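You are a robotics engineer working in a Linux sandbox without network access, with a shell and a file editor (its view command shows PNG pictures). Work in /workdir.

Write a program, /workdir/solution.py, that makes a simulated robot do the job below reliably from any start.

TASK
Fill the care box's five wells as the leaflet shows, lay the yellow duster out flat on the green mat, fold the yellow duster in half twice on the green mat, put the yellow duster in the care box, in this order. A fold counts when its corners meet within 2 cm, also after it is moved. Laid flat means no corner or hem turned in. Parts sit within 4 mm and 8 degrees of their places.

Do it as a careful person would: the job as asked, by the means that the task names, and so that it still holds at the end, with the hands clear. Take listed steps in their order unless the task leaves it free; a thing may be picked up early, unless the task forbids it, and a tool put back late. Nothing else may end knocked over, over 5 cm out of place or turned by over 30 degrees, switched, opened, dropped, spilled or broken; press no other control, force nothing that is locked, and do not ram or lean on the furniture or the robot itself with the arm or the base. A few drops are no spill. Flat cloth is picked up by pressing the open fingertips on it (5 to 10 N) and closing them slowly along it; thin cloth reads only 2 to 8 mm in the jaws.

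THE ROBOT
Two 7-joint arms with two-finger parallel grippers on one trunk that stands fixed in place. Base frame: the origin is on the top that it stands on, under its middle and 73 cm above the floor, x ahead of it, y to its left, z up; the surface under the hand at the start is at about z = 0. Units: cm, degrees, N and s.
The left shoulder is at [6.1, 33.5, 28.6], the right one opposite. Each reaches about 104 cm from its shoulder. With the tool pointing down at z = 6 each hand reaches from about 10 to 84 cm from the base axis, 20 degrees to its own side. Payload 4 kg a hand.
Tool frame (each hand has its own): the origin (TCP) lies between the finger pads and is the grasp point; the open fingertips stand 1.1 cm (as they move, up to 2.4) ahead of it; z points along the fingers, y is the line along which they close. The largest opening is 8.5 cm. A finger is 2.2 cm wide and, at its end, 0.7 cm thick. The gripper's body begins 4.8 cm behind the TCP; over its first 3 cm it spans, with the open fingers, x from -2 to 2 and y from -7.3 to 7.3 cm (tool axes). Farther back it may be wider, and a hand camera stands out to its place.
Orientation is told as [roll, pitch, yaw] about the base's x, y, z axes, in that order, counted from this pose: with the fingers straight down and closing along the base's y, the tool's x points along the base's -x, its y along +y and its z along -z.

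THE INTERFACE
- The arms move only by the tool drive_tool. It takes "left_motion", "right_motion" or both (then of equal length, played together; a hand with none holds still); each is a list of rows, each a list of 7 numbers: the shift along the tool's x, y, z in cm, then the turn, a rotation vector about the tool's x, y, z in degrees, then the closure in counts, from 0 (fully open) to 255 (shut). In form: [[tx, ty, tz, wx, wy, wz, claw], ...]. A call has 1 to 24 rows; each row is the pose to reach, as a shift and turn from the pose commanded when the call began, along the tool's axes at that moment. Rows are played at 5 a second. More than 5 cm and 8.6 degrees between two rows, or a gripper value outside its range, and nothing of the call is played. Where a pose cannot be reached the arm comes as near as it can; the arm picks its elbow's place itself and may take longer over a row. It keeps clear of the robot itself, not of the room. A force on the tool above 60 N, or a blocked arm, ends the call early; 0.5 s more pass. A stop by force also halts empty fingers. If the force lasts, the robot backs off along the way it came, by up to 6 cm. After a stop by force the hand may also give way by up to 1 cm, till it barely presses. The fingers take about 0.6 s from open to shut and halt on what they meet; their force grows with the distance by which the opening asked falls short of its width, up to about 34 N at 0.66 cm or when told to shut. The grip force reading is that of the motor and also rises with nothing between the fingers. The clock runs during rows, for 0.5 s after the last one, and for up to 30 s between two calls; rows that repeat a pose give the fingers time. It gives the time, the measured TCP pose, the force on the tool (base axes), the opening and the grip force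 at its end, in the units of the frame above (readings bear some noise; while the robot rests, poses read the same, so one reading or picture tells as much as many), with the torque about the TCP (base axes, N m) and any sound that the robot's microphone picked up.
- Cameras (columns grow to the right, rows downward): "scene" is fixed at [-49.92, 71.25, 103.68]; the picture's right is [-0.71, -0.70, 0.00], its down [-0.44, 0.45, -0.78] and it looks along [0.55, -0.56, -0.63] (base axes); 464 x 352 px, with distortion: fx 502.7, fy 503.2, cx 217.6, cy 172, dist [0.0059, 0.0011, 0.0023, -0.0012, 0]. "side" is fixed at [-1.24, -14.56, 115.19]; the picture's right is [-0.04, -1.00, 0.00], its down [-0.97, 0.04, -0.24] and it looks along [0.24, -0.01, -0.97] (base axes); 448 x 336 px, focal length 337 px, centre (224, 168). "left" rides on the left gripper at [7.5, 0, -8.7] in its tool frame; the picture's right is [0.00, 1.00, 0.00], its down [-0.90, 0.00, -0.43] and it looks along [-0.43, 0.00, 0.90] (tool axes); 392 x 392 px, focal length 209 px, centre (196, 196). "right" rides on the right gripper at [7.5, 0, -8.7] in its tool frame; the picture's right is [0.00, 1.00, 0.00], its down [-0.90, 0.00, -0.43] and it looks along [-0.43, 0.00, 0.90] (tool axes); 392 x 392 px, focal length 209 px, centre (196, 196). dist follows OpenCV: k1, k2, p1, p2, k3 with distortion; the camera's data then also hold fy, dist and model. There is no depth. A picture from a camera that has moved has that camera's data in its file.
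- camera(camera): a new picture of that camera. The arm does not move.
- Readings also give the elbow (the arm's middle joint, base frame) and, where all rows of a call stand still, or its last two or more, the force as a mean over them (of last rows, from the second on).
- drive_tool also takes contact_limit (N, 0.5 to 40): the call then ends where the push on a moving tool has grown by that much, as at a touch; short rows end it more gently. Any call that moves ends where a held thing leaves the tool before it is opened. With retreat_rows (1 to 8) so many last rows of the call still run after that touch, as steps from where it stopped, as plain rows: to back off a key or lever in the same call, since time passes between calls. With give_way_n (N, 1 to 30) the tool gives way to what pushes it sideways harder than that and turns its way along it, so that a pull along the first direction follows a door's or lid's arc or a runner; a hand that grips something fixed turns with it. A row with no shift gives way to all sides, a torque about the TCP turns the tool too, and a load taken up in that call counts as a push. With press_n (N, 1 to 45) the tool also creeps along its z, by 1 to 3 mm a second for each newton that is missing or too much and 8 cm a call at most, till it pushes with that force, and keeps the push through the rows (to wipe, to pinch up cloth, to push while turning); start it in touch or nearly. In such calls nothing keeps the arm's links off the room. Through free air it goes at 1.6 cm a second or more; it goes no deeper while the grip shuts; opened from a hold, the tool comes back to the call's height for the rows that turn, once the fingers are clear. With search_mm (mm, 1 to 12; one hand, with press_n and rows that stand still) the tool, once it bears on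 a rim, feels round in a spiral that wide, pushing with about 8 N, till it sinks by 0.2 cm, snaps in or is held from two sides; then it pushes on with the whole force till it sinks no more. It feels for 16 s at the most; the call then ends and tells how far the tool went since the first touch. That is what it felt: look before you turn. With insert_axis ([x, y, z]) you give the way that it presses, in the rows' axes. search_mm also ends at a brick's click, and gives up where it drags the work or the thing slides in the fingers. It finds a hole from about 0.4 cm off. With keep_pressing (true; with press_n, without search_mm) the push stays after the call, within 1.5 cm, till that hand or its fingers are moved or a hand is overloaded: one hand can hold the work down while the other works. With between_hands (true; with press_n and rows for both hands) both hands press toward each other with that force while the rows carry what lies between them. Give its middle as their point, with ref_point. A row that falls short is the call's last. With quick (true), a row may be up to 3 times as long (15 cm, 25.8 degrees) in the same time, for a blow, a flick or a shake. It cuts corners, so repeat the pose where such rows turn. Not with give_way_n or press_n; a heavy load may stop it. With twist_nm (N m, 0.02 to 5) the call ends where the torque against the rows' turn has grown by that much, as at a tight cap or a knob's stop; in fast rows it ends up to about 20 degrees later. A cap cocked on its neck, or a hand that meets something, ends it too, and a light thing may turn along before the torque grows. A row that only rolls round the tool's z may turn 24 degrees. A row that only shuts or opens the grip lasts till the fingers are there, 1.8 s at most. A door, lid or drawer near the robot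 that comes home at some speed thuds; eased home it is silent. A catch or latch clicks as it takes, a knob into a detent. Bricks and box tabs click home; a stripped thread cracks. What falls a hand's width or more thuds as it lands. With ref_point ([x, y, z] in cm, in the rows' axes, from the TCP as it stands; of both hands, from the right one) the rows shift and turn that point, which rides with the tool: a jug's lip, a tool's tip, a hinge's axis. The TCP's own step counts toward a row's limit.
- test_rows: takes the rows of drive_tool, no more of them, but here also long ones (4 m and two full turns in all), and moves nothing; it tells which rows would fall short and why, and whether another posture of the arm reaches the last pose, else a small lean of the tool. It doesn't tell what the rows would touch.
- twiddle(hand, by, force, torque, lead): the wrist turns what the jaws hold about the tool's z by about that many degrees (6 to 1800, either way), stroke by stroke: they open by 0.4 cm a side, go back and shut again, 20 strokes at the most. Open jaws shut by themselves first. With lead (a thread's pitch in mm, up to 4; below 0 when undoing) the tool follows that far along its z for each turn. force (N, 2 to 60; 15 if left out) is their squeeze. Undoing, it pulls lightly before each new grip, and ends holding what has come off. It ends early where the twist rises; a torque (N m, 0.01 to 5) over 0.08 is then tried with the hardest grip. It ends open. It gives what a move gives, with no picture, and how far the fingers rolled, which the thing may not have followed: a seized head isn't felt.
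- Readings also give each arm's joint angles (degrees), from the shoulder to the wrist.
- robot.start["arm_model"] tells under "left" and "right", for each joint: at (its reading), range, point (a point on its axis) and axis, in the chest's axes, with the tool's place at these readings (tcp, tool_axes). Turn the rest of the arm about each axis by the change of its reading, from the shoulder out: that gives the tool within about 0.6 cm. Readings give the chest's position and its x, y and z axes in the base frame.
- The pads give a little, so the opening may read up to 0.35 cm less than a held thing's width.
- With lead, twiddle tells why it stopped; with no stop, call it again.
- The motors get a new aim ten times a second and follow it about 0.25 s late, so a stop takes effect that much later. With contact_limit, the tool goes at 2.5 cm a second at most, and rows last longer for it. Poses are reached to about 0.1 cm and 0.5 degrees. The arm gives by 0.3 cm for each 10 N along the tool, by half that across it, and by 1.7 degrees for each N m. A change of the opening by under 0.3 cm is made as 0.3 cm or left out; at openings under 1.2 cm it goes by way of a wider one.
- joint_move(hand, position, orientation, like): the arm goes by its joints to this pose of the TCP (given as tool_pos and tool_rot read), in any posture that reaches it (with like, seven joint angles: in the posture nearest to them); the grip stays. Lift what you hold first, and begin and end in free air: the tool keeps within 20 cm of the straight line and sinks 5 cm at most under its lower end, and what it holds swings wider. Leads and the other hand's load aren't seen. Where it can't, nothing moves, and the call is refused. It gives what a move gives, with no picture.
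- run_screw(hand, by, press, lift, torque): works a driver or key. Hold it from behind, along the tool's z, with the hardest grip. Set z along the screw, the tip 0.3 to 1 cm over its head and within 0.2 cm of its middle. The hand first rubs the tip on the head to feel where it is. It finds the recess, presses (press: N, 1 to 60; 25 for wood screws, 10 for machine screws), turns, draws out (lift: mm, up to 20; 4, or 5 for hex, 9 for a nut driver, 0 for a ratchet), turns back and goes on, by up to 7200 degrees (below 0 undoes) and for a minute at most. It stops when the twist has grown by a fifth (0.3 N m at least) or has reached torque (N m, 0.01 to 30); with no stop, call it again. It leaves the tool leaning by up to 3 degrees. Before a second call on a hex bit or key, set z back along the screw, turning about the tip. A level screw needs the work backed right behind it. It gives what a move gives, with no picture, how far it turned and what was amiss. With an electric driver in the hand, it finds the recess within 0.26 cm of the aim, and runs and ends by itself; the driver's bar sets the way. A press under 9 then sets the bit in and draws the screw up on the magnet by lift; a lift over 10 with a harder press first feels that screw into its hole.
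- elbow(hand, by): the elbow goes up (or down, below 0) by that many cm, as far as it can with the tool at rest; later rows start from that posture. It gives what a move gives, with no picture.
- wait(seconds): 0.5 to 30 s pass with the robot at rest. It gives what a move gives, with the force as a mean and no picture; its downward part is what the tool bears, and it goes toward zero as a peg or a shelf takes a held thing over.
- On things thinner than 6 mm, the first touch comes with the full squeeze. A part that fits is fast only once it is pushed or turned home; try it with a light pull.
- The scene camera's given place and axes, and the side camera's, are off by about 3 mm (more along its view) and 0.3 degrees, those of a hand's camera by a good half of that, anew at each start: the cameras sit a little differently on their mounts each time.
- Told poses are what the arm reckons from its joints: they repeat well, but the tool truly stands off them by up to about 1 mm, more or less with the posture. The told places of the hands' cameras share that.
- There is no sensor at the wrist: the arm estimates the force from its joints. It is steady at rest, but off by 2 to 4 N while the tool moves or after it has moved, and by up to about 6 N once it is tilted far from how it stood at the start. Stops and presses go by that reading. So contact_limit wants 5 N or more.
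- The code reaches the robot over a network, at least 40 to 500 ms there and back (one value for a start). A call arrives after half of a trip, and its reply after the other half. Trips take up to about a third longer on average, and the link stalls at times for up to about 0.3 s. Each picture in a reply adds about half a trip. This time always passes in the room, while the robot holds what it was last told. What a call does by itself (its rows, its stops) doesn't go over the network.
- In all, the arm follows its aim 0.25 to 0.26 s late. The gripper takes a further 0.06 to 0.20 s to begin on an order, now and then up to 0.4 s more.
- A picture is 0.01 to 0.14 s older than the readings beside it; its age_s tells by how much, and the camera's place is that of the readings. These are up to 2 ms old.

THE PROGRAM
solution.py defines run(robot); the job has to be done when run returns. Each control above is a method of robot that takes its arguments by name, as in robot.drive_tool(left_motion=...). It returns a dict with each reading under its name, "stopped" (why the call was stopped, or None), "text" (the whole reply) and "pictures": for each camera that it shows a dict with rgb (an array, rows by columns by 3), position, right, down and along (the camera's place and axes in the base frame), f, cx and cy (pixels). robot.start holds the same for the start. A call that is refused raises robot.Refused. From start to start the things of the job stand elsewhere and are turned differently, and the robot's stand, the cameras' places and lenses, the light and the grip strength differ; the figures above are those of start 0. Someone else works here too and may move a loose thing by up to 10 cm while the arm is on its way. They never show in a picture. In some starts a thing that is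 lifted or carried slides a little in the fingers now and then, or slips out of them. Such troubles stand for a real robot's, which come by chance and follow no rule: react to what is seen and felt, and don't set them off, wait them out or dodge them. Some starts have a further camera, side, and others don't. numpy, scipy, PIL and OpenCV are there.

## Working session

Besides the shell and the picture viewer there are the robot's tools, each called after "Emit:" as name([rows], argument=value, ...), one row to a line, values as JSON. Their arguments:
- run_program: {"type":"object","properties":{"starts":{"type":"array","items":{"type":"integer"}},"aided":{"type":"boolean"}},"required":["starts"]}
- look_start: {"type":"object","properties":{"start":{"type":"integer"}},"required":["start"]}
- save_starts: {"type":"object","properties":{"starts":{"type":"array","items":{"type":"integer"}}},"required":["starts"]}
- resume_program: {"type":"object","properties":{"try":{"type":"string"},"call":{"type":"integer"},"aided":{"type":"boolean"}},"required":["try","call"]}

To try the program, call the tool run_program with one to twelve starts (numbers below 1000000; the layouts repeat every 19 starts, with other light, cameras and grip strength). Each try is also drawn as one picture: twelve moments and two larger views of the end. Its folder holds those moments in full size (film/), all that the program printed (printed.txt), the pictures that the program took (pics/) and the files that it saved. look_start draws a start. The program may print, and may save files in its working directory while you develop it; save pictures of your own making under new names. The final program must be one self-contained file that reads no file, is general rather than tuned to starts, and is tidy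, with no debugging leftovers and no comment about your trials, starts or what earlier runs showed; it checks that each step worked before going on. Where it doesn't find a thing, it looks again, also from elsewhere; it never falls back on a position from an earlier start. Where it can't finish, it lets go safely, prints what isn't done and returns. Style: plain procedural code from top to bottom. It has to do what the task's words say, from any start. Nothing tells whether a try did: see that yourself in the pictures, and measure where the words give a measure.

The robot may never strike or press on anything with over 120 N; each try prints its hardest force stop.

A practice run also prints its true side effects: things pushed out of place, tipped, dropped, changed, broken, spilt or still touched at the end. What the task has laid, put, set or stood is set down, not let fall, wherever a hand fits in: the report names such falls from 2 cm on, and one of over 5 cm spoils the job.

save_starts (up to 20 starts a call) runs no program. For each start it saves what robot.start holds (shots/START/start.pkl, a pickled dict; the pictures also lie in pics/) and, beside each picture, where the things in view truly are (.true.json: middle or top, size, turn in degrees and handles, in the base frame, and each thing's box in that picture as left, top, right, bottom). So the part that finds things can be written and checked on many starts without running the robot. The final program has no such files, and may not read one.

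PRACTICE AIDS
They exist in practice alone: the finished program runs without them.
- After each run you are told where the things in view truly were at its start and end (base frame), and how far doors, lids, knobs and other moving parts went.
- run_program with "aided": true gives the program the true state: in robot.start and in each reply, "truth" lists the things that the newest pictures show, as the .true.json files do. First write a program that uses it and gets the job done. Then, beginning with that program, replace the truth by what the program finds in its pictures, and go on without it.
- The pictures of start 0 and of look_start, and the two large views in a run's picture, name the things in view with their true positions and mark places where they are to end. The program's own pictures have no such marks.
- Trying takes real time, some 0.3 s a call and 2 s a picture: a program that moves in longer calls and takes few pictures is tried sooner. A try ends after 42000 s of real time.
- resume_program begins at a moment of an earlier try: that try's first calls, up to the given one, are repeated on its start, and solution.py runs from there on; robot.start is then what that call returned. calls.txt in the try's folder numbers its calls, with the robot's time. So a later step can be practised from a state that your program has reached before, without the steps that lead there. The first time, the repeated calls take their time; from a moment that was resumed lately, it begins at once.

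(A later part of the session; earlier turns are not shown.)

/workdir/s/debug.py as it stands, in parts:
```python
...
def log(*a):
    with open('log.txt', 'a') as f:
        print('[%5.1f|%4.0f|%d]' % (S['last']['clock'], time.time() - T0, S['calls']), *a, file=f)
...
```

```bash
cd /workdir; cat s/motion.py s/debug.py s/main.py; cat s/x3.py s/x13.py s/x14.py
```

```text
"""Fills the care box's wells, spreads the duster, folds it twice and puts it in the box."""
import cv2
import numpy as np
from scipy import ndimage, spatial
from scipy.spatial.transform import Rotation as Rot

UP = np.array([0.0, 0.0, 1.0])
HANDS = ('left', 'right')
SHOULDER = {'left': np.array([6.0, 33.0, 28.6]), 'right': np.array([6.0, -33.0, 28.6])}
UPPER_ARM, FOREARM, WRIST = 42.1, 31.4, 30.95
TIP = 2.35                                  # fingertips ahead of the TCP, jaws half shut or less
EYE = np.array([7.5, 0.0, -8.7])            # hand camera in the tool frame
ZERO_POSE = np.diag([-1.0, 1.0, -1.0])
SHUT = 255

S = {}                                      # robot, newest readings, commanded poses, things found


class Failed(Exception):
    """A step could not be done."""


# ---------------------------------------------------------------- geometry

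def unit(v):
    return np.asarray(v, float) / np.linalg.norm(v)


def wrap(angle):
    return (angle + 180) % 360 - 180


def heading(v):
    return float(np.degrees(np.arctan2(v[1], v[0])))


def way(angle):
    return np.array([np.cos(np.radians(angle)), np.sin(np.radians(angle)), 0.0])


def at(p, z):
    return np.array([p[0], p[1], z], float)


def dist(a, b):
    return float(np.hypot(a[0] - b[0], a[1] - b[1]))


def turn(axis, angle):
    return Rot.from_rotvec(unit(axis) * angle, degrees=True).as_matrix()


def downward(yaw, tilt=0):
    """Tool axes with the camera on the side yaw, the fingers tilted toward that side about their closing line."""
    c, s = np.cos(np.radians(tilt)), np.sin(np.radians(tilt))
    return np.stack([c * way(yaw) + s * UP, way(yaw - 90), s * way(yaw) - c * UP], axis=1)


def lean_and_yaw(R):
    axis = np.cross(-UP, R[:, 2])
    size = np.linalg.norm(axis)
    lean = axis / size * np.arctan2(size, -R[2, 2]) if size > 1e-9 else axis
    return lean, heading(Rot.from_rotvec(-lean).apply(R[:, 0]))


def ring(centre, radius, z, count=16):
    a = np.linspace(0, 2 * np.pi, count, endpoint=False)
    return np.stack([centre[0] + radius * np.cos(a), centre[1] + radius * np.sin(a), np.full(count, float(z))], axis=1)


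def frame(centre, yaw, length, width, z, step=1.0):
    """Points along the sides of a level rectangle, counterclockwise."""
    corners = [at(centre, z) + u * length / 2 * way(yaw) + v * width / 2 * way(yaw + 90)
               for u, v in ((1, 1), (-1, 1), (-1, -1), (1, -1), (1, 1))]
    return np.vstack([np.linspace(a, b, int(np.ceil(dist(a, b) / step)), endpoint=False)
                      for a, b in zip(corners, corners[1:])])


# ---------------------------------------------------------------- the arms

def posture(hand, p, R):
    """Elbow-up joint angles for a pose, and the distance from shoulder to wrist."""
    w = p - WRIST * R[:, 2] - SHOULDER[hand]
    span = np.linalg.norm(w)
    a, b, d = UPPER_ARM, FOREARM, np.clip(span, 12, UPPER_ARM + FOREARM - 0.01)
    q1 = np.arctan2(w[1], w[0])
    q2 = np.arccos(w[2] / span) - np.arccos((a * a + d * d - b * b) / (2 * a * d))
    q4 = np.pi - np.arccos((a * a + b * b - d * d) / (2 * a * b))
    M = (turn(UP, np.degrees(q1)) @ turn([0, 1, 0], np.degrees(q2 + q4))).T @ R * [-1, -1, 1]
    q5, q6, q7 = np.arctan2(M[1, 2], M[0, 2]), np.arccos(np.clip(M[2, 2], -1, 1)), np.arctan2(M[2, 1], -M[2, 0])
    s = 1 if hand == 'left' else -1
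    return np.degrees([-s * q1, q2, 0, q4, s * q5, q6, s * q7]), span


def slack(hand, p, R):
    """How far inside its comfortable range the arm is at a pose, in cm; below 0 when outside."""
    q, span = posture(hand, p, R)
    return min(span - 27.5, 70.5 - span, (105 - q[5]) / 3, (166 - abs(q[6])) / 8, (150 - abs(q[4])) / 8)


def reading(hand, name):
    return S['last'][hand + '_' + name]


def measured(hand):
    R = Rot.from_euler('xyz', reading(hand, 'tool_rot'), degrees=True).as_matrix() @ ZERO_POSE
    return np.array(reading(hand, 'tool_pos'), float), R


def claw(gap):
    return float(np.interp(gap, [0, 4.17, 5.24, 8.52], [229, 126.5, 100, 0]))


def begin(robot):
    S.update(robot=robot, last=robot.start, parts={}, seated=set(), done=0)
    if 'clock' not in robot.start: S['last'] = robot.wait(seconds=0.5)  #D
    S['aim'] = {hand: measured(hand) for hand in HANDS}
    S['claw'] = {hand: claw(reading(hand, 'finger_gap')) for hand in HANDS}


def rows_for(hand, path):
    """Rows for poses, counted from the commanded one; a turn past half a circle goes on the same way round."""
    (p0, R0), rows, spin = S['aim'][hand], [], np.zeros(3)
    for p, R, closure in path:
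        short = Rot.from_matrix(R0.T @ R).as_rotvec(degrees=True)
        spin = min(short, short - 360 * short / max(np.linalg.norm(short), 1e-9), key=lambda v: np.linalg.norm(v - spin))
        rows.append([float(value) for value in (*R0.T @ (p - p0), *spin, closure)])
    return rows


def play(paths, **options):
    """Plays rows, given for each hand as (position, axes, closure). Returns whether all were reached.

    Rows count from the commanded pose. The note of that is set right whenever a hand has come to rest.
    """
    count = max(len(path) for path in paths.values())
    for k in range(0, count, 24):
        part = {hand: (path + path[-1:] * (count - len(path)))[k:k + 24] for hand, path in paths.items()}
        reply = S['last'] = S['robot'].drive_tool(**{h + '_motion': rows_for(h, part[h]) for h in part}, **options)
        S['calls'] += 1  #D
        short = bool(reply['stopped']) or 'short' in reply['text']
        if short: log('SHORT', *[measured(h)[0] for h in part], ' '.join(l[:130] for l in said(reply) if 'allow a turn' not in l))  #D
        for hand, path in part.items():
            p, R, S['claw'][hand] = path[-1]
            here, axes = measured(hand)
            resting = len(path) > 1 and np.allclose(path[-2][0], p) and np.allclose(path[-2][1], R)
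            if not short and 'press_n' not in options and np.linalg.norm(here - p) > 0.6: log('LAG', hand, p, here - p)  #D
            if 'press_n' in options and not reply['stopped']:
                p, R = here + 0.03 * options['press_n'] * axes[:, 2], axes
            elif short or resting:
                p, R = here, axes
            S['aim'][hand] = (p, R)
        if short:
            return False
    return True


def move(ways, step=4.5, hold=0, **options):
    """Moves the hands together through waypoints (position, axes[, closure])."""
    count = max(len(w) for w in ways.values())
    points = {hand: [(*S['aim'][hand], S['claw'][hand])] for hand in ways}
    for hand, w in ways.items():
        for goal in w + w[-1:] * (count - len(w)):
            points[hand].append((goal[0], goal[1], goal[2] if len(goal) > 2 else points[hand][-1][2]))
    spins = {h: [Rot.from_matrix(a[1].T @ b[1]).as_rotvec() for a, b in zip(P, P[1:])] for h, P in points.items()}
    costs = [max(max(np.linalg.norm(P[i + 1][0] - P[i][0]) / step, np.degrees(np.linalg.norm(spins[h][i])) / 8, 1e-3)
                 for h, P in points.items()) for i in range(count)]
    ends = np.concatenate([[0], np.cumsum(costs)])
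    paths = {hand: [] for hand in ways}
    for t in np.linspace(0, ends[-1], int(np.ceil(ends[-1])) + 1)[1:]:
        i = min(np.searchsorted(ends, t) - 1, count - 1)
        f = (t - ends[i]) / costs[i]
        for hand, P in points.items():
            R = P[i][1] @ Rot.from_rotvec(spins[hand][i] * f).as_matrix()
            paths[hand].append((P[i][0] + f * (P[i + 1][0] - P[i][0]), R, P[i + 1][2]))
    return play({hand: path + path[-1:] * hold for hand, path in paths.items()}, **options)


def stay(hands, closures, rises=None, **options):
    """Works the jaws on the spot, or straight above it."""
    rises = [0] * len(closures) if rises is None else rises
    return play({h: [(S['aim'][h][0] + z * UP, S['aim'][h][1], c) for c, z in zip(closures, rises)] for h in hands},
                **options)


def settle(hand, pose, step=2.5):
    """Brings a hand to rest at a pose, as exactly as its readings tell."""
    for _ in range(3):
        move({hand: [pose]}, step=step, hold=2)
        if np.linalg.norm(S['aim'][hand][0] - pose[0]) < 0.06:
            break


def reachable(ways):
    """Whether the hands can go together through their poses."""
    S['calls'] += 1  #D
    try:
        text = S['robot'].test_rows(**{hand + '_motion': rows_for(hand, [(*pose[:2], 0) for pose in poses])
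                                       for hand, poses in ways.items()})['text']
    except S['robot'].Refused as e:
        log('TEST REFUSED', e)  #D
        return False
    if 'short' in text: log('TEST', text[:200])  #D
    return 'short' not in text


def route(hand, start, goal, bow=0, count=8):
    """Waypoints on which the wrist swings round the shoulder and the last joint keeps off its stop, bowed sideways."""
    ends = []
    for p, R in (start, goal):
        w = p - WRIST * R[:, 2] - SHOULDER[hand]
        lean, yaw = lean_and_yaw(R)
        ends.append([np.hypot(w[0], w[1]), heading(w), p[2], wrap(yaw - heading(w)), *turn(UP, -heading(w)) @ lean])
    poses = []
    for k, (radius, bearing, z, yaw, *lean) in enumerate(np.linspace(*ends, count + 1)[1:], 1):
        R = turn(UP, bearing) @ Rot.from_rotvec(lean).as_matrix() @ downward(yaw)
        aside = bow * np.sin(np.pi * k / count) * way(heading(goal[0] - start[0]) + 90)
        poses.append((at(SHOULDER[hand] + radius * way(bearing) + WRIST * R[:, 2] + aside, z), R))
    return poses


def raised(pose, z):
    return at(pose[0], max(pose[0][2], z)), pose[1]


def repose(hand, pose):
    """Goes to a pose by the joints, ending elbow-up. Returns whether the arm did."""
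    p, R = pose
    angles = Rot.from_matrix(R @ ZERO_POSE).as_euler('xyz', degrees=True)
    try:
        S['last'] = S['robot'].joint_move(hand=hand, position=p.tolist(), orientation=angles.tolist(),
                                          like=posture(hand, p, R)[0].tolist())
    except S['robot'].Refused as e:
        log('REFUSED', hand, p, e)  #D
        return False
    S['calls'] += 1  #D
    S['last'] = S['robot'].wait(seconds=0.5)
    S['calls'] += 1  #D
    S['aim'][hand] = measured(hand)
    return np.linalg.norm(S['aim'][hand][0] - p) < 1.5


def askew(hand):
    """How far the joints have wandered from the elbow-up posture, in degrees."""
    return np.abs(posture(hand, *measured(hand))[0] - reading(hand, 'joint angles')).max()


def straighten(hand):
    """Brings an arm whose hand is in free air back to the elbow-up posture, if it has wandered far from it."""
    if askew(hand) > 60:
        show(hand, 'ASKEW')  #D
        side = SHOULDER[hand] * [0, 1, 0] / 33
        places = [np.array([x, 0, z]) + y * side for x, y, z in ((42, 42, 34), (26, 68, 34), (50, 24, 36))]
        any(repose(hand, pose) for pose in [S['aim'][hand]] + [(p, downward(heading(p - SHOULDER[hand]))) for p in places])


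def ways_to(hand, goal, height=16, count=8):
    """Lists of waypoints to a pose, clear of the leaflet and no lower than height on the way."""
    start = raised(S['aim'][hand], height)
    for bow in (0, 12, -12, 24, -24):
        path = route(hand, start, raised(goal, height), bow, count)
        if all(clearance(*pose, 8.5, leaflet()) > 0.5 for pose in path):
            yield [start] + path + [goal]


def free_way(hand, goal, height=16):
    """The first way to a pose that the arm can follow, or None."""
    return next((path for path in ways_to(hand, goal, height) if reachable({hand: path})), None)


def travel(hand, goal, height=16):
    """Takes an empty hand to a pose, opening it on the way. Returns whether it got there."""
    path = free_way(hand, goal, height)
    if path and move({hand: path[:1] + [(*pose, 0) for pose in path[1:]]}):
        return True
    move({hand: [raised(S['aim'][hand], 26)]})
    stay([hand], [0])
    return repose(hand, raised(goal, 26)) and move({hand: [goal]})


def park(hand):
    """Takes a hand out of the other one's way."""
    p, yaw = ([36, 52, 30], 25) if hand == 'left' else ([24, -70, 32], -60)
    pose = np.array(p, float), downward(yaw)
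    if np.linalg.norm(S['aim'][hand][0] - p) > 3:
        travel(hand, pose)
    straighten(hand)


def other(hand):
    return HANDS[hand == 'left']


def eye_pose(hand, eye, yaw, tilt=0):
    """The pose that puts a hand's camera at eye, or as near below it as the arm reaches."""
    for drop in range(0, 30, 2):
        for more in (0, 6, 12, 18, 24):
            R = downward(yaw, tilt + more)
            z = eye[2] - drop
            p = at(eye, z) - way(yaw) * z * np.tan(np.radians(more)) - R @ EYE
            if slack(hand, p, R) >= 0:
                return p, R
    return None


def picture(hand, tag=None):
    reply = S['robot'].camera(camera=hand)
    keep(reply, hand, tag)  #D
    return study(reply['pictures'][hand], measured(hand), reading(hand, 'finger_gap'))


import pickle, time
np.set_printoptions(precision=2, suppress=True, linewidth=200)
LIMIT = 5200; T0 = time.time(); S.update(calls=0, n=0, truth={})
def log(*a):
    with open('log.txt', 'a') as f:
        print('[%5.1f|%4.0f|%d]' % (S['last']['clock'], time.time() - T0, S['calls']), *a, file=f)
def said(r):
    return [l for l in r['text'].split('\n') if not l.startswith(('left_', 'right_', 'chest', 'clock', 'truth'))]
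def keep(r, cam, tag):
    S['calls'] += 1; S['n'] += 1
    for t in r.get('truth') or []: S['truth'][t['name'] + (' top' if 'top' in t else '')] = t
    pickle.dump({'pic': r['pictures'][cam], 'truth': r.get('truth'), 'read': {k: v for k, v in S['last'].items() if k not in ('pictures', 'truth', 'text')}}, open('p%02d_%s.pkl' % (S['n'], tag or cam), 'wb'))
def show(h, tag=''):
    r = S['last']
    log(tag, h, r[h + '_tool_pos'], 'F', r[h + '_wrist_force'], 'gap', r[h + '_finger_gap'], 'gf', r[h + '_grip_force'], 'q', np.round(r[h + '_joint angles']).astype(int))
def shows(hands, tag=''):
    for h in hands: show(h, tag)
def true(name):
    for t in S['last'].get('truth') or []: S['truth'][t['name'] + (' top' if 'top' in t else '')] = t
    return S['truth'].get(name)
def du(tag=''):
    t = true('yellow duster')
    if t: log(tag, 'duster', t['own_corners'], t['top_z'], t['lies_open'])
NAMES = {'jar': 'beeswax jar', 'bottle': 'oak oil bottle', 'green pot': 'green touch-up pot', 'blue pot': 'blue touch-up pot', 'cork': 'cork block'}
def told(name):
    t = true(NAMES[name])
    log('found', name, S['parts'][name], t and (t['centre'], t['yaw'], t['tilt']), np.round(S['fit'][:2], 2))


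def pairs(tag):
    t = true('yellow duster')
    if t:
        C = np.array(t['own_corners']); log('RESULT', tag, sorted(round(float(np.linalg.norm(C[i] - C[j])), 1) for i in range(4) for j in range(i)))


# ---------------------------------------------------------------- the job

STEPS = ('fill the wells', 'lay the duster out flat', 'fold it twice', 'put it in the box')


def let_go_safely():
    """Lowers whatever a hand still holds till it rests, opens the hand and lifts it clear."""
    for hand in HANDS:
        p, R = S['aim'][hand] = measured(hand)
        gap = reading(hand, 'finger_gap')
        if S['claw'][hand] == SHUT and gap > THIN:
            move({hand: [(at(p, TIP + 1), R)]}, step=0.5, contact_limit=6)
            let_go(hand, min(gap + 2, 8.5))
        move({hand: [raised(S['aim'][hand], 20)]})


def run(robot):
    begin(robot)
    try:
        fill_wells()
        put_duster_away()
        log('DONE')  #D
    except (Failed, robot.Refused) as trouble:
        log('FAILED', trouble)  #D
        print(f"Not done: {', '.join(STEPS[S['done']:])} ({trouble}).")
        let_go_safely()


def fill_wells():
    first_look()
    for hand, y in (('right', -25), ('left', 15)):
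        pose = eye_pose(hand, np.array([31, y, 46]), 0)
        if not repose(hand, pose):
            park(other(hand))
            repose(hand, pose)


def truly():
    C = np.array(true('yellow duster')['own_corners'])
    return max(np.linalg.norm(a - b) for a in C for b in C)


def put_duster_away():
    shape = look_at_duster(on_mat(-8, 33), 46, tag='heap')
    S.update(held=[], trail=90)
    for attempt in range(9):
        outline = spread(shape)
        log('RESULT flat')
        shape = fold_once(outline)
        pairs('fold1')
        if not is_folded(shape['outline'], SIDE / 2, SIDE, 0.3):
            continue
        shape = fold_again(shape['outline'])
        pairs('fold2')
        if truly() < 6 and is_folded(shape['outline'], SIDE / 2, SIDE / 2, 1.5):
            for k, (eye, yaw, tilt) in enumerate((([-2, 4, 14], 0, 15),)):
                p = corners(shape['outline'])[1]
                pose = eye_pose('right', at(p + [eye[0], -eye[1] * 0, 0], eye[2]) + [0, 0, 4], yaw, tilt)
                if pose and travel('right', pose): picture('right', 'corner')
            shape = trail(shape['outline'], [in_box([3.1, y, z]) for y, z in ((10, 8), (0, 7), (-4, 4), (-6, 2.4))], 'stow')
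            pairs('stow')
        if time.time() - T0 > LIMIT - 1500:
            return


def layers(tag):
    C = np.array(true('yellow duster')['own_corners'])[S['order']]
    d = max(np.linalg.norm(a - b) for a in C for b in C)
    if d > 12:
        log('%-6s L3-L4' % tag, C[1] - C[0], 'L2-L1', C[2] - C[3], 'z', C[:, 2], 'L3', C[1, :2], 'L2', C[2, :2])
    else:
        m = C - C.mean(axis=0)
        log('%-6s y' % tag, m[:, 1], 'x', m[:, 0], 'z', C[:, 2], 'MAX %.1f' % d, 'D %.2f' % ((m[1, 1] + m[2, 1]) if C[:, 2].max() < 3.5 else -(m[1, 2] + m[2, 2])))


def du(tag=''):
    if tag in ('hang', 'laid', 'ridge', 'taken', 'carried'): layers(tag)


def open_side(pic, place, yaw):
    steps = np.arange(-4, 3, 0.05)
    places = at(place, 0.3) + steps[:, None, None] * way(yaw) + np.array([-4, -1.5, 1.5, 4])[:, None] * way(yaw + 90)
    cloth = sample(yellow(pic['rgb'].astype(np.float32)) * pic['open'], project(pic, places)) > 0.5
    log('EDGE', steps[cloth.argmax(axis=0)])
    return place + np.median(steps[cloth.argmax(axis=0)[cloth.any(axis=0)]] if cloth.any() else 0) * way(yaw)


def trial(outline, slide=1.5, bite=4.4, force=7, rub=4, lean=-20, into=0.45, inset=1.25, asides=(0.8, 0.4), fold=True):
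    far_left, near_left, near_right, far_right = corners(outline)
    far, near = (far_left + far_right) / 2, (near_left + near_right) / 2
    yaw = heading(far - near)
    back = way(yaw)
    far, near = far + asides[0] * way(yaw + 90), near + asides[1] * way(yaw + 90)
    axes = {'left': downward(yaw, -9), 'right': downward(yaw + 180, lean)}
    poses = {'left': at_tips(at(far - 4.5 * back, 0.45), axes['left']), 'right': at_tips(at(near + 2.3 * back, 0.45), axes['right'])}
    plan = dict(crease_plan(far - back, near + 1.5 * back, yaw), poses=poses)
    assert reach_down(plan, bite)
    layers('before'); picture('right', 'before')
    play({hand: [(S['aim'][hand][0] + f * slide * back, S['aim'][hand][1], claw(bite)) for f in (0, 0, 0, 0.25, 0.5, 0.75, 1, 1, 1)] for hand in HANDS}, press_n=rub)
    layers('slid'); shows(HANDS)
    left = at(far + (slide / 2 - inset) * back, 0.5)
    move({hand: [(measured(hand)[0] + 1.2 * UP, axes[hand]), at_tips(at(tip, 1.5), axes[hand])] for hand, tip in (('left', left), ('right', near + 1.9 * back))}, step=1.2, hold=2)
    layers('off')
    hem = open_side(picture('right', 'hem'), near, yaw); picture('left', 'crease')
    right = at(hem + (into + 1.1 * np.cos(np.radians(lean))) * back, 0.35)
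    move({hand: [at_tips(tip + 0.3 * UP, axes[hand])] for hand, tip in (('left', left), ('right', right))}, step=0.6, hold=1)
    pinch(HANDS, bite, force)
    picture('right', 'ridge_r'); picture('left', 'ridge_l')
    if fold:
        lay_crease(crease_plan(left, right, yaw), 90)
        log('GAPS', [reading(h, 'finger_gap') for h in HANDS]); picture('right', 'laid_r')
        release(HANDS, 4)
        layers('free')
    else:
        layers('ridge')


STATES = {87: ([34.5, 28.5], [2, 3, 0, 1]), 102: ([39.5, 18.5], [1, 2, 3, 0])}


def run(robot):
    begin(robot)
    mat, order = STATES[STATE]
    S.update(mat=(at(mat, 0), 0.0), box=(at(mat, 0) + [1.5, -37, 0], 0.0), parts={}, trail=0, order=order)
    try:
        o = trace(picture('left', 'start'), on_mat(4.6, -3))['outline'] if reading('left', 'finger_gap') > 5.5 else None
        experiment(o)
    finally:
        print(''.join(l.split(']', 1)[1] for l in open('log.txt') if 'LAG' not in l and 'GRIPS' not in l))


def wide(outline, bites=(5, 8), force=7, lean=-12, into=2.0, inset=1.25, asides=(0.6, 0.4), rows=10, hands=HANDS, least=0.36):
    far_left, near_left, near_right, far_right = corners(outline)
    far, near = (far_left + far_right) / 2, (near_left + near_right) / 2
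    yaw = heading(far - near)
    back = way(yaw)
    far, near = far + asides[0] * way(yaw + 90), near + asides[1] * way(yaw + 90)
    axes = {'left': downward(yaw, -9), 'right': downward(yaw + 180, lean)}
    tips_ = {'left': far - inset * back, 'right': near + into * back}
    B = dict(zip(HANDS, bites))
    poses = {h: at_tips(at(tips_[h], 0.45), axes[h]) for h in HANDS}
    plan = dict(crease_plan(tips_['left'], tips_['right'], yaw), poses=poses)
    assert reach_down(plan, max(bites))
    ahead = lambda gap: np.sqrt(5.7 ** 2 - (gap / 2 - 0.6) ** 2) - 3.3
    play({h: [(S['aim'][h][0], axes[h], claw(B[h]))] * 2 + [(S['aim'][h][0] + (TIP - ahead(B[h])) * axes[h][:, 2], axes[h], claw(B[h]))] * 2 for h in HANDS})
    layers('before'); picture('right', 'before')
    for shares in ([1] * 3 + list(np.linspace(1, 0.45, rows // 2 + 1)[1:]), list(np.linspace(0.45, 0, rows // 2 + 1)[1:]) + [0]):
        play({h: [(S['aim'][h][0] - (ahead(f * B[h]) - ahead(reading(h, 'finger_gap'))) * axes[h][:, 2], axes[h], claw(f * B[h]) if f else SHUT) for f in shares] for h in hands}, press_n=force)
        layers('closing'); shows(HANDS); picture('right', 'closing')
    play({h: [(measured(h)[0] + z * UP, S['aim'][h][1], SHUT) for z in (0.2, 0.2, 0.7, 1.4, 2.2, 2.2)] for h in hands})
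    log('GAPS', [reading(h, 'finger_gap') for h in HANDS]); layers('lifted')
    picture('right', 'ridge_r'); picture('left', 'ridge_l')
    if reading('right', 'finger_gap') > least:
        lay_crease(plan, 90)
        log('GAPS', [reading(h, 'finger_gap') for h in HANDS]); picture('right', 'laid_r')
        release(HANDS, 4)
        layers('free')


def ahead(gap):
    return np.sqrt(5.7 ** 2 - (gap / 2 - 0.6) ** 2) - 3.3


def tip_of(hand):
    p, R = measured(hand)
    return p + TIP * R[:, 2]


def squeeze(goals, force, rows, wait=3):
    starts = {h: reading(h, 'finger_gap') for h in goals}
    play({h: [(S['aim'][h][0] - (ahead(g) - ahead(starts[h])) * S['aim'][h][1][:, 2], S['aim'][h][1], claw(g) if g else SHUT)
              for g in [starts[h]] * wait + list(np.linspace(starts[h], goal, rows + 1)[1:]) + [goal]] for h, goal in goals.items()}, press_n=force)


def open_at(tip, R, gap):
    p, R = at_tips(tip, R)
    return p + (TIP - ahead(gap)) * R[:, 2], R, claw(gap)


def tall(outline, lbite=7, force=6, lean=-12, into=2.0, inset=1.25, asides=(0.6, 0.4), lift=5, stops=(3, 3), height=0.75, draw=0):
    far_left, near_left, near_right, far_right = corners(outline)
    far, near = (far_left + far_right) / 2, (near_left + near_right) / 2
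    yaw = heading(far - near)
    back = way(yaw)
    left, right = far + asides[0] * way(yaw + 90) - inset * back, near + asides[1] * way(yaw + 90) + into * back
    axes = {'left': downward(yaw, -9), 'right': downward(yaw + 180, lean)}
    poses = {'left': open_at(at(left, 0.45), axes['left'], lbite)[:2], 'right': open_at(at(right, 0.45), axes['right'], 8.2)[:2]}
    assert reach_down(dict(crease_plan(left, right, yaw), poses=poses), 8.2)
    play({h: [(*S['aim'][h], claw(g))] * 2 for h, g in zip(HANDS, (lbite, 8.2))})
    layers('before')
    squeeze({'left': 0, 'right': stops[0]}, force, 8)
    layers('first'); picture('right', 'first'); log('GAPS', [reading(h, 'finger_gap') for h in HANDS])
    if len(stops) > 1:
        play({'left': [(*at_tips(at(left + f * draw * back, z), downward(yaw, -9 - 8 * f)), SHUT) for z, f in zip(np.linspace(0.7, lift, 6), np.linspace(0, 1, 6))],
              'right': [open_at(at(right, z), axes['right'], g) for z, g in ((1, stops[0]), (1.3, stops[0]), (1.3, 5), (1.3, 7), (1.2, 8.2), (0.8, 8.2), (0.8, 8.2), (0.8, 8.2))]})
        left = left + draw * back
        layers('lifted'); picture('right', 'arch'); log('GAPS', [reading(h, 'finger_gap') for h in HANDS])
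        squeeze({'right': stops[1]}, force, 6)
        layers('second'); picture('right', 'second')
    play({'right': [(*at_tips(at(right, height), axes['right']), c) for c in (claw(stops[-1]), claw(stops[-1]), claw(2), claw(1.3), SHUT, SHUT)]})
    log('GAPS', [reading(h, 'finger_gap') for h in HANDS]); picture('right', 'ridge_r')
    if 0.34 < reading('right', 'finger_gap') < 0.9:
        lay_crease(crease_plan(left, right, yaw), 90)
        log('GAPS', [reading(h, 'finger_gap') for h in HANDS]); picture('right', 'laid_r')
        release(HANDS, 4)
        layers('free'); picture('right', 'free')
```

```bash
cd /workdir; cat dev/t45.py; ls runs | tr '\n' ' '; grep -l taken runs/04*/log.txt runs/05*/log.txt | head -50
```

```text
import sys,glob,re,ast,numpy as np
np.set_printoptions(precision=1,suppress=True,linewidth=220,sign=' ',floatmode='fixed')
for pat in sys.argv[1].split('+'):
  for d in sorted(glob.glob('runs/'+pat+'*'),key=lambda d:int(d.split('start')[1])):
    T=None; n=d.split('start')[1]; tl=''
    for l in open(d+'/log.txt'):
        t0=re.match(r'\[\s*([\d.]+)\|\s*(\d+)\|(\d+)\]',l)
        m=re.search(r'\] (\w+) duster (\[\[.*\]\])',l)
        if m:
            C=np.array(ast.literal_eval(m.group(2))); t=m.group(1)
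            if t in('op','smooth'): T=None; flat=C
            elif t=='fold1': T={'fold1':C,'g':[],'flat':flat}
            elif T is not None: T[t]=C
        m=re.search(r'RESULT (flat|fold1)(.*)',l)
        if m: tl+=' %s@%s/%s%s'%(m.group(1),t0.group(2),t0.group(3),m.group(2)[:10])
        if T is None: continue
        m=re.search(r'(GAPS|pinched) (\[.*\])',l)
        if m: T['g'].append(m.group(2).replace(' ',''))
        m=re.search(r'\] area (.*)',l)
        if m: T['area']=m.group(1)
        m=re.search(r'RESULT (fold2|stow) .*, (\S+)\]',l)
        if m:
            C=T['fold1']; F=T['flat']; near=np.argsort(F[:,0])[:2]; o=np.argsort(-C[:,1]); L,R=o[:2],o[2:]
            o=[int([k for k in L if k in near][0]),int([k for k in L if k not in near][0]),int([k for k in R if k not in near][0]),int([k for k in R if k in near][0])]
            if m.group(1)=='fold2':
                print(n,tl,'fold2@%s/%s'%t0.groups()[1:],o,'=>',m.group(2),' '.join(T['g'])); tl=''
                for t in('fold1','pinch','arch','ridge'):
                    if t in T and len(sys.argv)>2: F=T[t][o]; print('      %-6s L3-L4 %s L2-L1 %s z %s L3 %s L2 %s'%(t,(F[1]-F[0])[:2],(F[2]-F[3])[:2],F[:,2],F[1,:2],F[2,:2]))
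                ts=('hang','fold2')
            else: ts=('stow',); print('    stow',m.group(2),T['g'][-1])
            for t in ts:
                if t in T:
                    F=T[t][o]; print('      %-6s y %s x %s z %s'%(t,F[:,1]-F[:,1].mean(),F[:,0]-F[:,0].mean(),F[:,2]),T['area'] if t!='hang' else '')
    if tl: print(n,tl)
002_start0 003_start0 004_start0 004_start1 004_start5 005_start0 005_start1 005_start13 005_start2 005_start5 005_start9 006_start0 006_start1 006_start11 006_start13 006_start17 006_start2 006_start3 006_start4 006_start5 006_start6 006_start7 006_start9 007_start7 008_start7 009_start7 010_start7 011_start7 012_start0 012_start1 012_start11 012_start13 012_start17 012_start2 012_start3 012_start4 012_start5 012_start6 012_start8 012_start9 013_start3 014_start3 015_start3 016_start3 017_start3 018_start3 019_start3 020_start0 020_start1 020_start10 020_start11 020_start13 020_start15 020_start17 020_start18 020_start3 020_start6 020_start7 020_start9 021_start0 021_start1 021_start10 021_start11 021_start12 021_start13 021_start14 021_start15 021_start16 021_start17 021_start2 021_start6 022_start0 022_start1 022_start10 022_start11 022_start13 022_start14 022_start15 022_start17 022_start2 022_start4 022_start6 022_start8 023_start0 023_start1 023_start11 023_start12 023_start13 023_start2 023_start3 023_start4 023_start5 023_start6 023_start7 023_start9 024_start0 024_start1 024_start11 024_start12 024_start13 024_start2 024_start3 024_start4 024_start5 024_start6 024_start7 024_start9 025_start0 025_start1 025_start10 025_start13 025_start14 025_start17 025_start2 025_start4 025_start5 025_start6 025_start8 025_start9 026_start0 026_start1 026_start13 026_start17 026_start2 026_start3 026_start4 026_start5 026_start6 026_start7 026_start8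 026_start9 027_start10 028_start10 029_start10 030_start10 031_start10 032_start19 032_start20 032_start21 032_start22 032_start23 032_start24 032_start25 032_start26 032_start28 032_start30 032_start32 032_start36 033_start10 034_start10 035_start10 036_start10 037_start10 038_start10 039_start10 040_start10 041_start10 042_start10 043_start38 043_start39 043_start40 043_start41 043_start42 043_start43 043_start44 043_start45 043_start47 043_start48 043_start51 043_start55 044_start38 044_start39 044_start40 044_start41 044_start42 044_start43 044_start44 044_start45 044_start47 044_start48 044_start51 044_start55 045_start57 045_start58 045_start59 045_start60 045_start61 045_start62 045_start63 045_start64 045_start65 045_start66 045_start67 045_start68 046_start69 046_start70 046_start71 046_start72 046_start73 046_start74 046_start75 046_start76 046_start77 046_start78 046_start79 046_start80 047_start81 047_start82 047_start83 047_start84 047_start85 047_start86 047_start87 047_start88 047_start89 047_start90 047_start91 047_start92 048_start87 049_start87 050_start87 051_start100 051_start101 051_start102 051_start103 051_start104 051_start93 051_start94 051_start95 051_start96 051_start97 051_start98 051_start99 052_start87 053_start87 054_start87 runs/041_start10/log.txt
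runs/042_start10/log.txt
runs/044_start39/log.txt
runs/044_start41/log.txt
runs/044_start44/log.txt
runs/044_start45/log.txt
runs/044_start48/log.txt
runs/045_start57/log.txt
runs/045_start58/log.txt
runs/045_start61/log.txt
runs/045_start63/log.txt
runs/045_start64/log.txt
runs/045_start65/log.txt
runs/045_start66/log.txt
runs/045_start67/log.txt
runs/045_start68/log.txt
runs/046_start69/log.txt
runs/046_start70/log.txt
runs/046_start71/log.txt
runs/046_start72/log.txt
runs/046_start73/log.txt
runs/046_start74/log.txt
runs/046_start76/log.txt
runs/046_start77/log.txt
runs/046_start78/log.txt
runs/046_start79/log.txt
runs/046_start80/log.txt
runs/051_start101/log.txt
runs/051_start102/log.txt
runs/051_start103/log.txt
runs/051_start104/log.txt
runs/051_start93/log.txt
runs/051_start96/log.txt
runs/051_start97/log.txt
runs/051_start98/log.txt
runs/051_start99/log.txt
```

```bash
cd /workdir; cat dev/t46.py; python3 dev/t46.py 046+047+050 2>&1 | tail -60
```

```text
import sys,glob,re,ast,numpy as np
np.set_printoptions(precision=1,suppress=True,linewidth=220,sign=' ',floatmode='fixed')
for pat in sys.argv[1].split('+'):
  for d in sorted(glob.glob('runs/'+pat+'*'),key=lambda d:int(d.split('start')[1])):
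    T=None; n=d.split('start')[1]
    for l in open(d+'/log.txt'):
        m=re.search(r'\] (\w+) duster (\[\[.*\]\])',l)
        if m:
            C=np.array(ast.literal_eval(m.group(2))); t=m.group(1)
            if t in('op','smooth'): T=None; flat=C
            elif t=='fold1': T={'fold1':C,'g':[],'flat':flat}
            elif T is not None: T[t]=C
        if T is None: continue
        m=re.search(r'GAPS (\[.*?\])',l)
        if m: T['g'].append(ast.literal_eval(m.group(1))[1])
        m=re.search(r'RESULT (fold2) .*, (\S+)\]',l)
        if m and 'hang' in T:
            C=T['fold1']; F=T['flat']; near=np.argsort(F[:,0])[:2]; o=np.argsort(-C[:,1]); L,R=o[:2],o[2:]
            o=[int([k for k in L if k in near][0]),int([k for k in L if k not in near][0]),int([k for k in R if k not in near][0]),int([k for k in R if k in near][0])]
            s='%s %3s %4s '%(pat,n,m.group(2))
            for t in('fold1','arch','ridge'):
                F=T[t][o]; s+=' %s %4.1f %4.1f'%(t[0],F[1,1]-F[0,1],F[3,1]-F[2,1])
            F=T['fold2'][o]; s+=' | fin %4.1f %4.1f'%(F[1,1]-F[0,1],F[2,1]-F[3,1])
            s+=' | yoff %4.1f xoff %4.1f'%(F[:2,1].mean()-F[2:,1].mean(),F[2:,0].mean()-F[:2,0].mean())
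            A,Rr=T['arch'][o],T['ridge'][o]; C=C[o]
            s+=' | draw arch %4.1f %4.1f ridge %4.1f %4.1f'%(C[1,1]-A[1,1],A[2,1]-C[2,1],C[1,1]-Rr[1,1],Rr[2,1]-C[2,1])
            s+=' dx %4.1f %4.1f'%(Rr[1,0]-C[1,0],Rr[2,0]-C[2,0])
            F1=T['fold1'][o]; s+=' | x f1 %4.1f %4.1f fin %4.1f %4.1f z4 %3.1f'%(F1[1,0]-F1[0,0],F1[2,0]-F1[3,0],F[1,0]-F[0,0],F[2,0]-F[3,0],F[0,2])
            print(s,T['g'])
046  69  3.8  f -0.2  0.6 a -0.1  0.7 r -0.2  0.5 | fin  0.0  2.3 | yoff  1.8 xoff  1.0 | draw arch  3.1  3.5 ridge  4.7  5.6 dx  1.9  1.8 | x f1  0.2  0.5 fin  0.2 -0.8 z4 2.2 [0.49, 0.49]
046  70  2.5  f  0.0  0.3 a  0.3  0.5 r  0.5  0.6 | fin  1.7  1.5 | yoff  0.3 xoff  0.3 | draw arch  1.9  2.3 ridge  2.2  4.0 dx  2.7  2.5 | x f1  0.5  0.3 fin  1.3  0.1 z4 1.5 [0.59, 0.36]
046  71  1.5  f -0.3  0.2 a  0.0  0.4 r  0.0  0.4 | fin  0.7  1.2 | yoff  0.5 xoff  0.2 | draw arch  2.7  2.8 ridge  3.1  3.7 dx  2.1  2.7 | x f1  0.9  0.5 fin  1.2  0.3 z4 0.4 [0.45, 0.45]
046  72  1.4  f  0.3 -0.2 a  0.4 -0.1 r  0.5 -0.1 | fin  0.7  0.9 | yoff  0.2 xoff  0.5 | draw arch  2.3  2.5 ridge  3.4  3.4 dx  2.6  2.7 | x f1  0.5  0.7 fin -0.7  1.0 z4 1.1 [0.47, 0.44]
046  73  2.5  f  1.0 -0.2 a  1.1 -0.1 r  0.8  0.0 | fin  0.9  1.2 | yoff  0.2 xoff  0.1 | draw arch  2.9  3.8 ridge  4.8  5.4 dx  1.9  1.8 | x f1 -0.1  0.2 fin -0.4  0.8 z4 2.6 [0.49, 0.46]
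046  74  2.7  f  1.1 -0.4 a  1.2 -0.3 r  1.4  0.6 | fin  1.9  2.0 | yoff -0.0 xoff  0.5 | draw arch  2.7  3.0 ridge  4.0  3.6 dx  2.3  2.1 | x f1  0.3  0.5 fin  0.0  1.8 z4 0.5 [0.48, 0.43]
046  76  1.2  f  0.5  0.2 a  0.5  0.3 r  0.3 -0.1 | fin  0.4  0.8 | yoff  0.6 xoff  0.1 | draw arch  3.0  3.3 ridge  5.0  5.5 dx  1.5  1.6 | x f1 -0.2  0.5 fin -0.7  0.8 z4 0.7 [0.43, 0.43]
046  77  2.3  f  0.7 -0.2 a  0.8 -0.1 r  0.7  0.0 | fin  1.7  1.5 | yoff -0.1 xoff  0.6 | draw arch  2.7  3.1 ridge  3.8  7.4 dx  2.3  0.8 | x f1  0.2  0.6 fin  0.3  1.1 z4 1.1 [0.88, 0.71, 0.54]
046  79  2.5  f  0.7 -0.5 a  0.7 -0.3 r  1.9 -0.3 | fin  2.1  1.8 | yoff  0.1 xoff  1.0 | draw arch  2.6  3.3 ridge  5.0  5.0 dx  3.4  4.1 | x f1  0.5  0.5 fin -0.1  1.1 z4 0.8 [1.15, 1.2, 0.43, 0.41]
046  80  1.8  f  0.5 -0.3 a  0.6 -0.1 r  0.7 -0.1 | fin  0.9  1.0 | yoff  0.8 xoff  0.6 | draw arch  2.2  3.1 ridge  4.4  5.0 dx  3.6  3.7 | x f1  0.3  0.6 fin -0.3  0.4 z4 1.3 [0.64, 0.6]
047  90  1.6  f  0.4 -0.5 a  0.4 -0.3 r -0.2 -0.1 | fin  0.8  1.1 | yoff  0.2 xoff  0.4 | draw arch  3.2  3.0 ridge  5.9  4.7 dx  1.5  1.7 | x f1  0.4  0.5 fin -0.4  1.1 z4 0.9 [0.43]
```

```bash
cd /workdir; cat > dev/t47.py <<'E'
import sys,glob,re,ast,numpy as np
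np.set_printoptions(precision=1,suppress=True,linewidth=220,sign=' ',floatmode='fixed')
for pat in sys.argv[1].split('+'):
  for d in sorted(glob.glob('runs/'+pat+'*'),key=lambda d:int(d.split('start')[1])):
    T=None; n=d.split('start')[1]
    for l in open(d+'/log.txt'):
        m=re.search(r'\] (\w+) duster (\[\[.*\]\])',l)
        if m:
            C=np.array(ast.literal_eval(m.group(2))); t=m.group(1)
            if t in('op','smooth'): T=None; flat=C
            elif t=='fold1': T={'fold1':C,'g':[],'flat':flat}
            elif T is not None: T[t]=C
        if T is None: continue
        m=re.search(r'pinched (\[.*\])',l)
        if m: T['g']=m.group(1)
        m=re.search(r'RESULT (stow) .*, (\S+)\]',l)
        if m and 'carried' in T:
            C=T['fold1']; F=T['flat']; near=np.argsort(F[:,0])[:2]; o=np.argsort(-C[:,1]); L,R=o[:2],o[2:]
            o=[int([k for k in L if k in near][0]),int([k for k in L if k not in near][0]),int([k for k in R if k not in near][0]),int([k for k in R if k in near][0])]
            s='%s %3s '%(pat,n)
            for t in('fold2','taken','carried','stow'):
                F=T[t][o]; s+=' | %s %3.1f y%s'%(t[0],max(np.linalg.norm(a-b) for a in F for b in F),F[:,1]-F[:,1].mean())
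            print(s,T['g'])
E
python3 dev/t47.py 044+045+046+051; python3 dev/t46.py 045+047 | cut -c1-200
```

```text
044  39  | f 1.5 y[-0.5  0.4  0.5 -0.3] | t 1.5 y[-0.5  0.4  0.6 -0.3] | c 0.8 y[ 0.0  0.1  0.2 -0.3] | s 0.8 y[ 0.0  0.1  0.2 -0.3] [0.44] [0.4]
044  41  | f 2.1 y[-0.6  0.3  0.7 -0.4] | t 2.1 y[-0.6  0.3  0.8 -0.4] | c 1.2 y[-0.1  0.3  0.4 -0.6] | s 1.3 y[-0.2  0.3  0.4 -0.7] [0.49] [0.45]
044  44  | f 2.1 y[ 0.2  0.7  0.1 -0.9] | t 2.0 y[ 0.1  0.6  0.1 -0.8] | c 1.2 y[ 0.1  0.3 -0.0 -0.4] | s 1.3 y[ 0.0  0.3  0.0 -0.4] [0.48] [0.39]
044  45  | f 3.4 y[-0.3  1.2  1.0 -1.9] | t 5.1 y[-2.6  1.8  1.8 -1.0] | c 5.4 y[-2.7  1.8  1.9 -1.0] | s 5.4 y[-2.6  1.8  1.9 -1.0] [0.59] [0.2]
044  48  | f 2.0 y[ 0.1  0.4  0.6 -1.2] | t 2.1 y[ 0.1  0.4  0.7 -1.2] | c 1.2 y[ 0.2  0.0  0.2 -0.4] | s 1.3 y[ 0.2 -0.0  0.2 -0.3] [0.45] [0.39]
045  57  | f 5.2 y[ 0.7  1.0  1.0 -2.7] | t 5.2 y[ 0.7  1.0  1.0 -2.7] | c 0.8 y[-0.1  0.3  0.0 -0.3] | s 0.7 y[-0.0  0.3  0.1 -0.3] [0.59] [0.41]
045  58  | f 1.9 y[-0.7  0.7  0.4 -0.3] | t 1.7 y[-0.6  0.6  0.4 -0.3] | c 1.4 y[-0.2  0.5  0.3 -0.5] | s 1.4 y[-0.2  0.5  0.3 -0.5] [0.68] [0.45]
045  61  | f 4.3 y[ 0.9  1.0  0.4 -2.3] | t 4.3 y[ 1.0  1.0  0.5 -2.4] | c 1.2 y[ 0.2  0.2 -0.2 -0.3] | s 1.2 y[ 0.1  0.2 -0.2 -0.2] [0.65] [0.44]
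045  63  | f 2.8 y[ 0.3  0.7  0.5 -1.5] | t 2.8 y[ 0.2  0.8  0.5 -1.4] | c 2.4 y[-0.4  0.4  0.3 -0.4] | s 2.3 y[-0.3  0.5  0.3 -0.4] [0.47] [0.4]
045  64  | f 1.8 y[-0.1  0.8  0.4 -1.0] | t 1.8 y[-0.1  0.8  0.4 -1.0] | c 1.1 y[ 0.1  0.4  0.0 -0.6] | s 1.0 y[ 0.1  0.4  0.0 -0.5] [0.65] [0.4]
045  65  | f 1.7 y[-0.4  0.4  0.6 -0.6] | t 2.1 y[-1.0  0.6  0.9 -0.4] | c 1.6 y[-0.7  0.7  0.6 -0.5] | s 1.5 y[-0.6  0.6  0.5 -0.6] [0.71] [0.4]
045  66  | f 1.7 y[ 0.3  0.1  0.6 -1.1] | t 1.8 y[ 0.3  0.2  0.6 -1.2] | c 0.9 y[ 0.1  0.2  0.2 -0.5] | s 0.9 y[ 0.1  0.2  0.2 -0.5] [0.59] [0.45]
045  67  | f 2.1 y[-0.8  0.5  0.7 -0.4] | t 2.2 y[-0.8  0.5  0.8 -0.4] | c 1.4 y[-0.4  0.4  0.4 -0.3] | s 1.4 y[-0.4  0.4  0.4 -0.3] [0.75] [0.6]
045  68  | f 2.1 y[ 0.6  0.7  0.1 -1.3] | t 2.1 y[ 0.5  0.7  0.1 -1.3] | c 1.0 y[ 0.1  0.3  0.0 -0.6] | s 1.0 y[ 0.1  0.3  0.0 -0.6] [0.68] [0.6]
046  69  | f 3.8 y[ 0.9  0.9  0.3 -2.0] | t 3.1 y[-1.4  0.9  0.6 -0.2] | c 3.2 y[-1.6  0.6  0.7  0.4] | s 3.2 y[-1.7  0.6  0.6  0.4] [0.88] [0.38]
046  71  | f 1.5 y[-0.1  0.6  0.4 -0.8] | t 1.5 y[ 0.2  0.6  0.1 -0.7] | c 1.2 y[ 0.2  0.3 -0.1 -0.5] | s 1.3 y[ 0.1  0.3 -0.1 -0.5] [0.63] [0.38]
046  72  | f 1.4 y[-0.2  0.5  0.4 -0.5] | t 2.5 y[ 0.7  0.6 -0.1 -1.1] | c 1.7 y[ 0.3  0.3  0.0 -0.7] | s 1.7 y[ 0.3  0.3  0.0 -0.8] [0.68] [0.65]
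046  73  | f 2.5 y[-0.3  0.6  0.5 -0.7] | t 3.1 y[ 0.4  1.2 -0.9 -0.7] | c 3.0 y[-0.5  0.7  0.3 -0.4] | s 3.0 y[-0.5  0.7  0.3 -0.4] [0.68] [0.65]
046  74  | f 2.7 y[-1.0  0.9  1.0 -1.0] | t 3.3 y[ 0.5  0.6  0.3 -1.3] | c 2.9 y[ 0.2  0.6  0.5 -1.2] | s 2.9 y[ 0.2  0.6  0.5 -1.2] [0.68] [0.6]
046  76  | f 1.2 y[ 0.1  0.5  0.1 -0.7] | t 3.0 y[ 0.6  0.6  0.3 -1.6] | c 2.1 y[ 0.1  0.4  0.2 -0.8] | s 2.1 y[ 0.1  0.4  0.2 -0.8] [0.68] [0.59]
046  80  | f 1.8 y[-0.1  0.8  0.1 -0.9] | t 1.7 y[ 0.0  0.5  0.1 -0.8] | c 1.5 y[ 0.1  0.4  0.2 -0.8] | s 1.5 y[ 0.1  0.4  0.2 -0.8] [0.64] [0.4]
051  93  | f 1.7 y[-0.2  0.7  0.3 -0.7] | t 1.7 y[-0.3  0.7  0.3 -0.7] | c 1.5 y[-0.2  0.4  0.1 -0.4] | s 1.4 y[-0.2  0.5  0.1 -0.3] [0.51] [0.45]
051  97  | f 3.8 y[-1.2  0.3  0.7  0.4] | t 3.4 y[-1.2  0.2  0.6  0.3] | c 2.2 y[-0.7  0.5  0.3 -0.0] | s 2.1 y[-0.6  0.5  0.3 -0.0] [0.64] [0.37]
051  98  | f 2.1 y[ 0.1  0.6  0.5 -1.3] | t 2.0 y[ 0.0  0.6  0.5 -1.2] | c 1.0 y[ 0.0  0.3  0.2 -0.6] | s 1.0 y[-0.1  0.3  0.2 -0.6] [0.44] [0.4]
051 101  | f 2.8 y[-0.3  1.6 -0.2 -1.1] | t 2.8 y[-0.3  1.5 -0.1 -1.1] | c 3.2 y[-1.7  1.1  0.5 -0.1] | s 3.2 y[-1.7  1.1  0.5 -0.1] [1.2] [1.12]
051 102  | f 4.0 y[-2.0 -1.3  1.9  1.3] | t 4.1 y[-2.0 -1.3  2.0  1.4] | c 3.7 y[-1.8 -1.5  1.8  1.6] | s 3.7 y[-1.8 -1.5  1.8  1.5] [0.65] [0.43]
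051 104  | f 2.0 y[-0.4  0.5  0.6 -0.8] | t 2.1 y[-0.7  0.6  0.7 -0.7] | c 1.6 y[-0.1  0.3  0.3 -0.6] | s 1.6 y[-0.1  0.3  0.3 -0.6] [0.88] [0.36]
045  57  5.2  f  0.4 -0.1 a  0.4  0.0 r  0.4  0.0 | fin  0.3  3.7 | yoff  1.7 xoff  2.2 | draw arch  2.9  3.2 ridge  3.8  3.9 dx  2.1  2.3 | x f1  0.2  0.6 fin -0.1 -2.9 z4 0.6 [0.51, 0.43]
045  58  1.9  f  0.9 -0.1 a  0.8 -0.1 r  1.0  0.0 | fin  1.4  0.7 | yoff -0.0 xoff  0.3 | draw arch  2.6  3.1 ridge  4.2  4.2 dx  2.0  2.5 | x f1  0.2  0.2 fin -0.4  0.4 z4 1.7 [0.65, 0.53]
045  59  2.3  f  0.7  0.0 a  0.8  0.1 r  0.5  0.1 | fin  0.8  1.1 | yoff -0.3 xoff  1.5 | draw arch  2.8  3.2 ridge  4.3  4.5 dx  2.5  2.0 | x f1  0.2  0.5 fin -0.3  1.1 z4 0.7 [0.48, 0.44]
045  59  3.0  f  0.8 -0.7 a  0.8 -0.5 r  0.7 -0.1 | fin  1.1  1.4 | yoff -0.2 xoff  1.6 | draw arch  3.4  3.7 ridge  5.1  5.2 dx  1.5  1.0 | x f1  0.4  0.5 fin -0.1  1.8 z4 1.2 [0.48, 0.44]
045  60  2.7  f -0.5  0.4 a -0.4  0.5 r -0.1  0.3 | fin  0.8  1.5 | yoff  0.5 xoff -1.2 | draw arch  2.9  3.2 ridge  4.3  6.0 dx  1.8  1.4 | x f1  0.4  0.7 fin  1.2  0.6 z4 0.6 [0.41, 0.41]
045  61  4.6  f  0.6 -0.7 a  0.9 -0.2 r  1.7 -0.2 | fin  2.5  0.6 | yoff -1.2 xoff  2.7 | draw arch  2.2  3.6 ridge  3.2  3.6 dx  3.1  3.4 | x f1  0.9  0.6 fin  0.5  1.5 z4 0.3 [0.51, 0.41]
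045  61  4.3  f  0.2 -0.4 a  0.4 -0.3 r  0.1 -0.2 | fin  0.1  2.7 | yoff  1.9 xoff  1.6 | draw arch  2.8  3.6 ridge  4.8  5.1 dx  1.4  1.7 | x f1  0.4  0.5 fin  0.2 -1.2 z4 1.9 [0.51, 0.48]
045  63  2.8  f  1.2 -0.7 a  1.3 -0.5 r  1.3 -0.3 | fin  0.4  2.0 | yoff  1.0 xoff  0.6 | draw arch  2.6  3.2 ridge  3.9  3.7 dx  2.1  2.1 | x f1 -0.4  0.8 fin -1.0  0.7 z4 3.3 [0.47, 0.44]
045  64  1.8  f  0.2  0.0 a  0.3  0.2 r  0.2 -0.5 | fin  0.9  1.4 | yoff  0.6 xoff  0.5 | draw arch  2.9  3.0 ridge  4.3  5.8 dx  1.8  1.5 | x f1  0.5  0.5 fin  0.5  0.6 z4 1.1 [0.45, 0.45]
045  65  1.7  f  0.3 -0.1 a  0.5  0.1 r  0.5  0.1 | fin  0.8  1.2 | yoff  0.0 xoff  0.8 | draw arch  3.1  4.1 ridge  2.6  7.6 dx  3.8  1.3 | x f1  0.7  0.7 fin  0.1  1.1 z4 0.8 [0.81, 0.47, 0.43]
045  65 10.9  f  0.6 -0.1 a  0.7  0.0 r  1.7  0.1 | fin  1.3  1.3 | yoff -5.6 xoff  8.3 | draw arch  3.1  3.1 ridge  5.6  3.3 dx  2.2  3.2 | x f1  0.3  0.9 fin -1.7 -1.7 z4 0.5 [0.37, 0.37]
045  66  1.7  f  0.4  0.0 a  0.4  0.0 r  0.7  0.1 | fin -0.2  1.7 | yoff  0.4 xoff  0.4 | draw arch  2.7  2.8 ridge  3.2  4.6 dx  2.3  1.9 | x f1  0.3  0.2 fin -0.2  0.4 z4 1.1 [0.49, 0.45]
045  67  2.1  f  0.8 -0.3 a  0.9 -0.2 r  0.8 -0.1 | fin  1.3  1.1 | yoff -0.3 xoff  0.9 | draw arch  2.8  3.0 ridge  4.9  5.2 dx  1.6  1.8 | x f1  0.6  0.4 fin  0.1  0.9 z4 0.9 [0.6, 0.47]
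045  68 10.2  f  0.4 -0.7 a  0.5 -0.5 r  0.6 -0.4 | fin  3.6  0.6 | yoff  6.2 xoff -3.8 | draw arch  1.9  2.8 ridge  2.7  5.3 dx  4.5  3.9 | x f1  0.8  0.7 fin  4.7 -0.6 z4 0.3 [0.47, 0.47]
045  68  2.1  f -1.7  0.1 a -1.1  0.3 r -0.9  0.4 | fin  0.1  1.4 | yoff  1.2 xoff  0.0 | draw arch  2.1  3.3 ridge  3.7  4.9 dx  1.6  3.5 | x f1  2.8  0.9 fin  0.5  0.5 z4 1.0 [0.39, 0.39]
047  90  1.6  f  0.4 -0.5 a  0.4 -0.3 r -0.2 -0.1 | fin  0.8  1.1 | yoff  0.2 xoff  0.4 | draw arch  3.2  3.0 ridge  5.9  4.7 dx  1.5  1.7 | x f1  0.4  0.5 fin -0.4  1.1 z4 0.9 [0.43]
```

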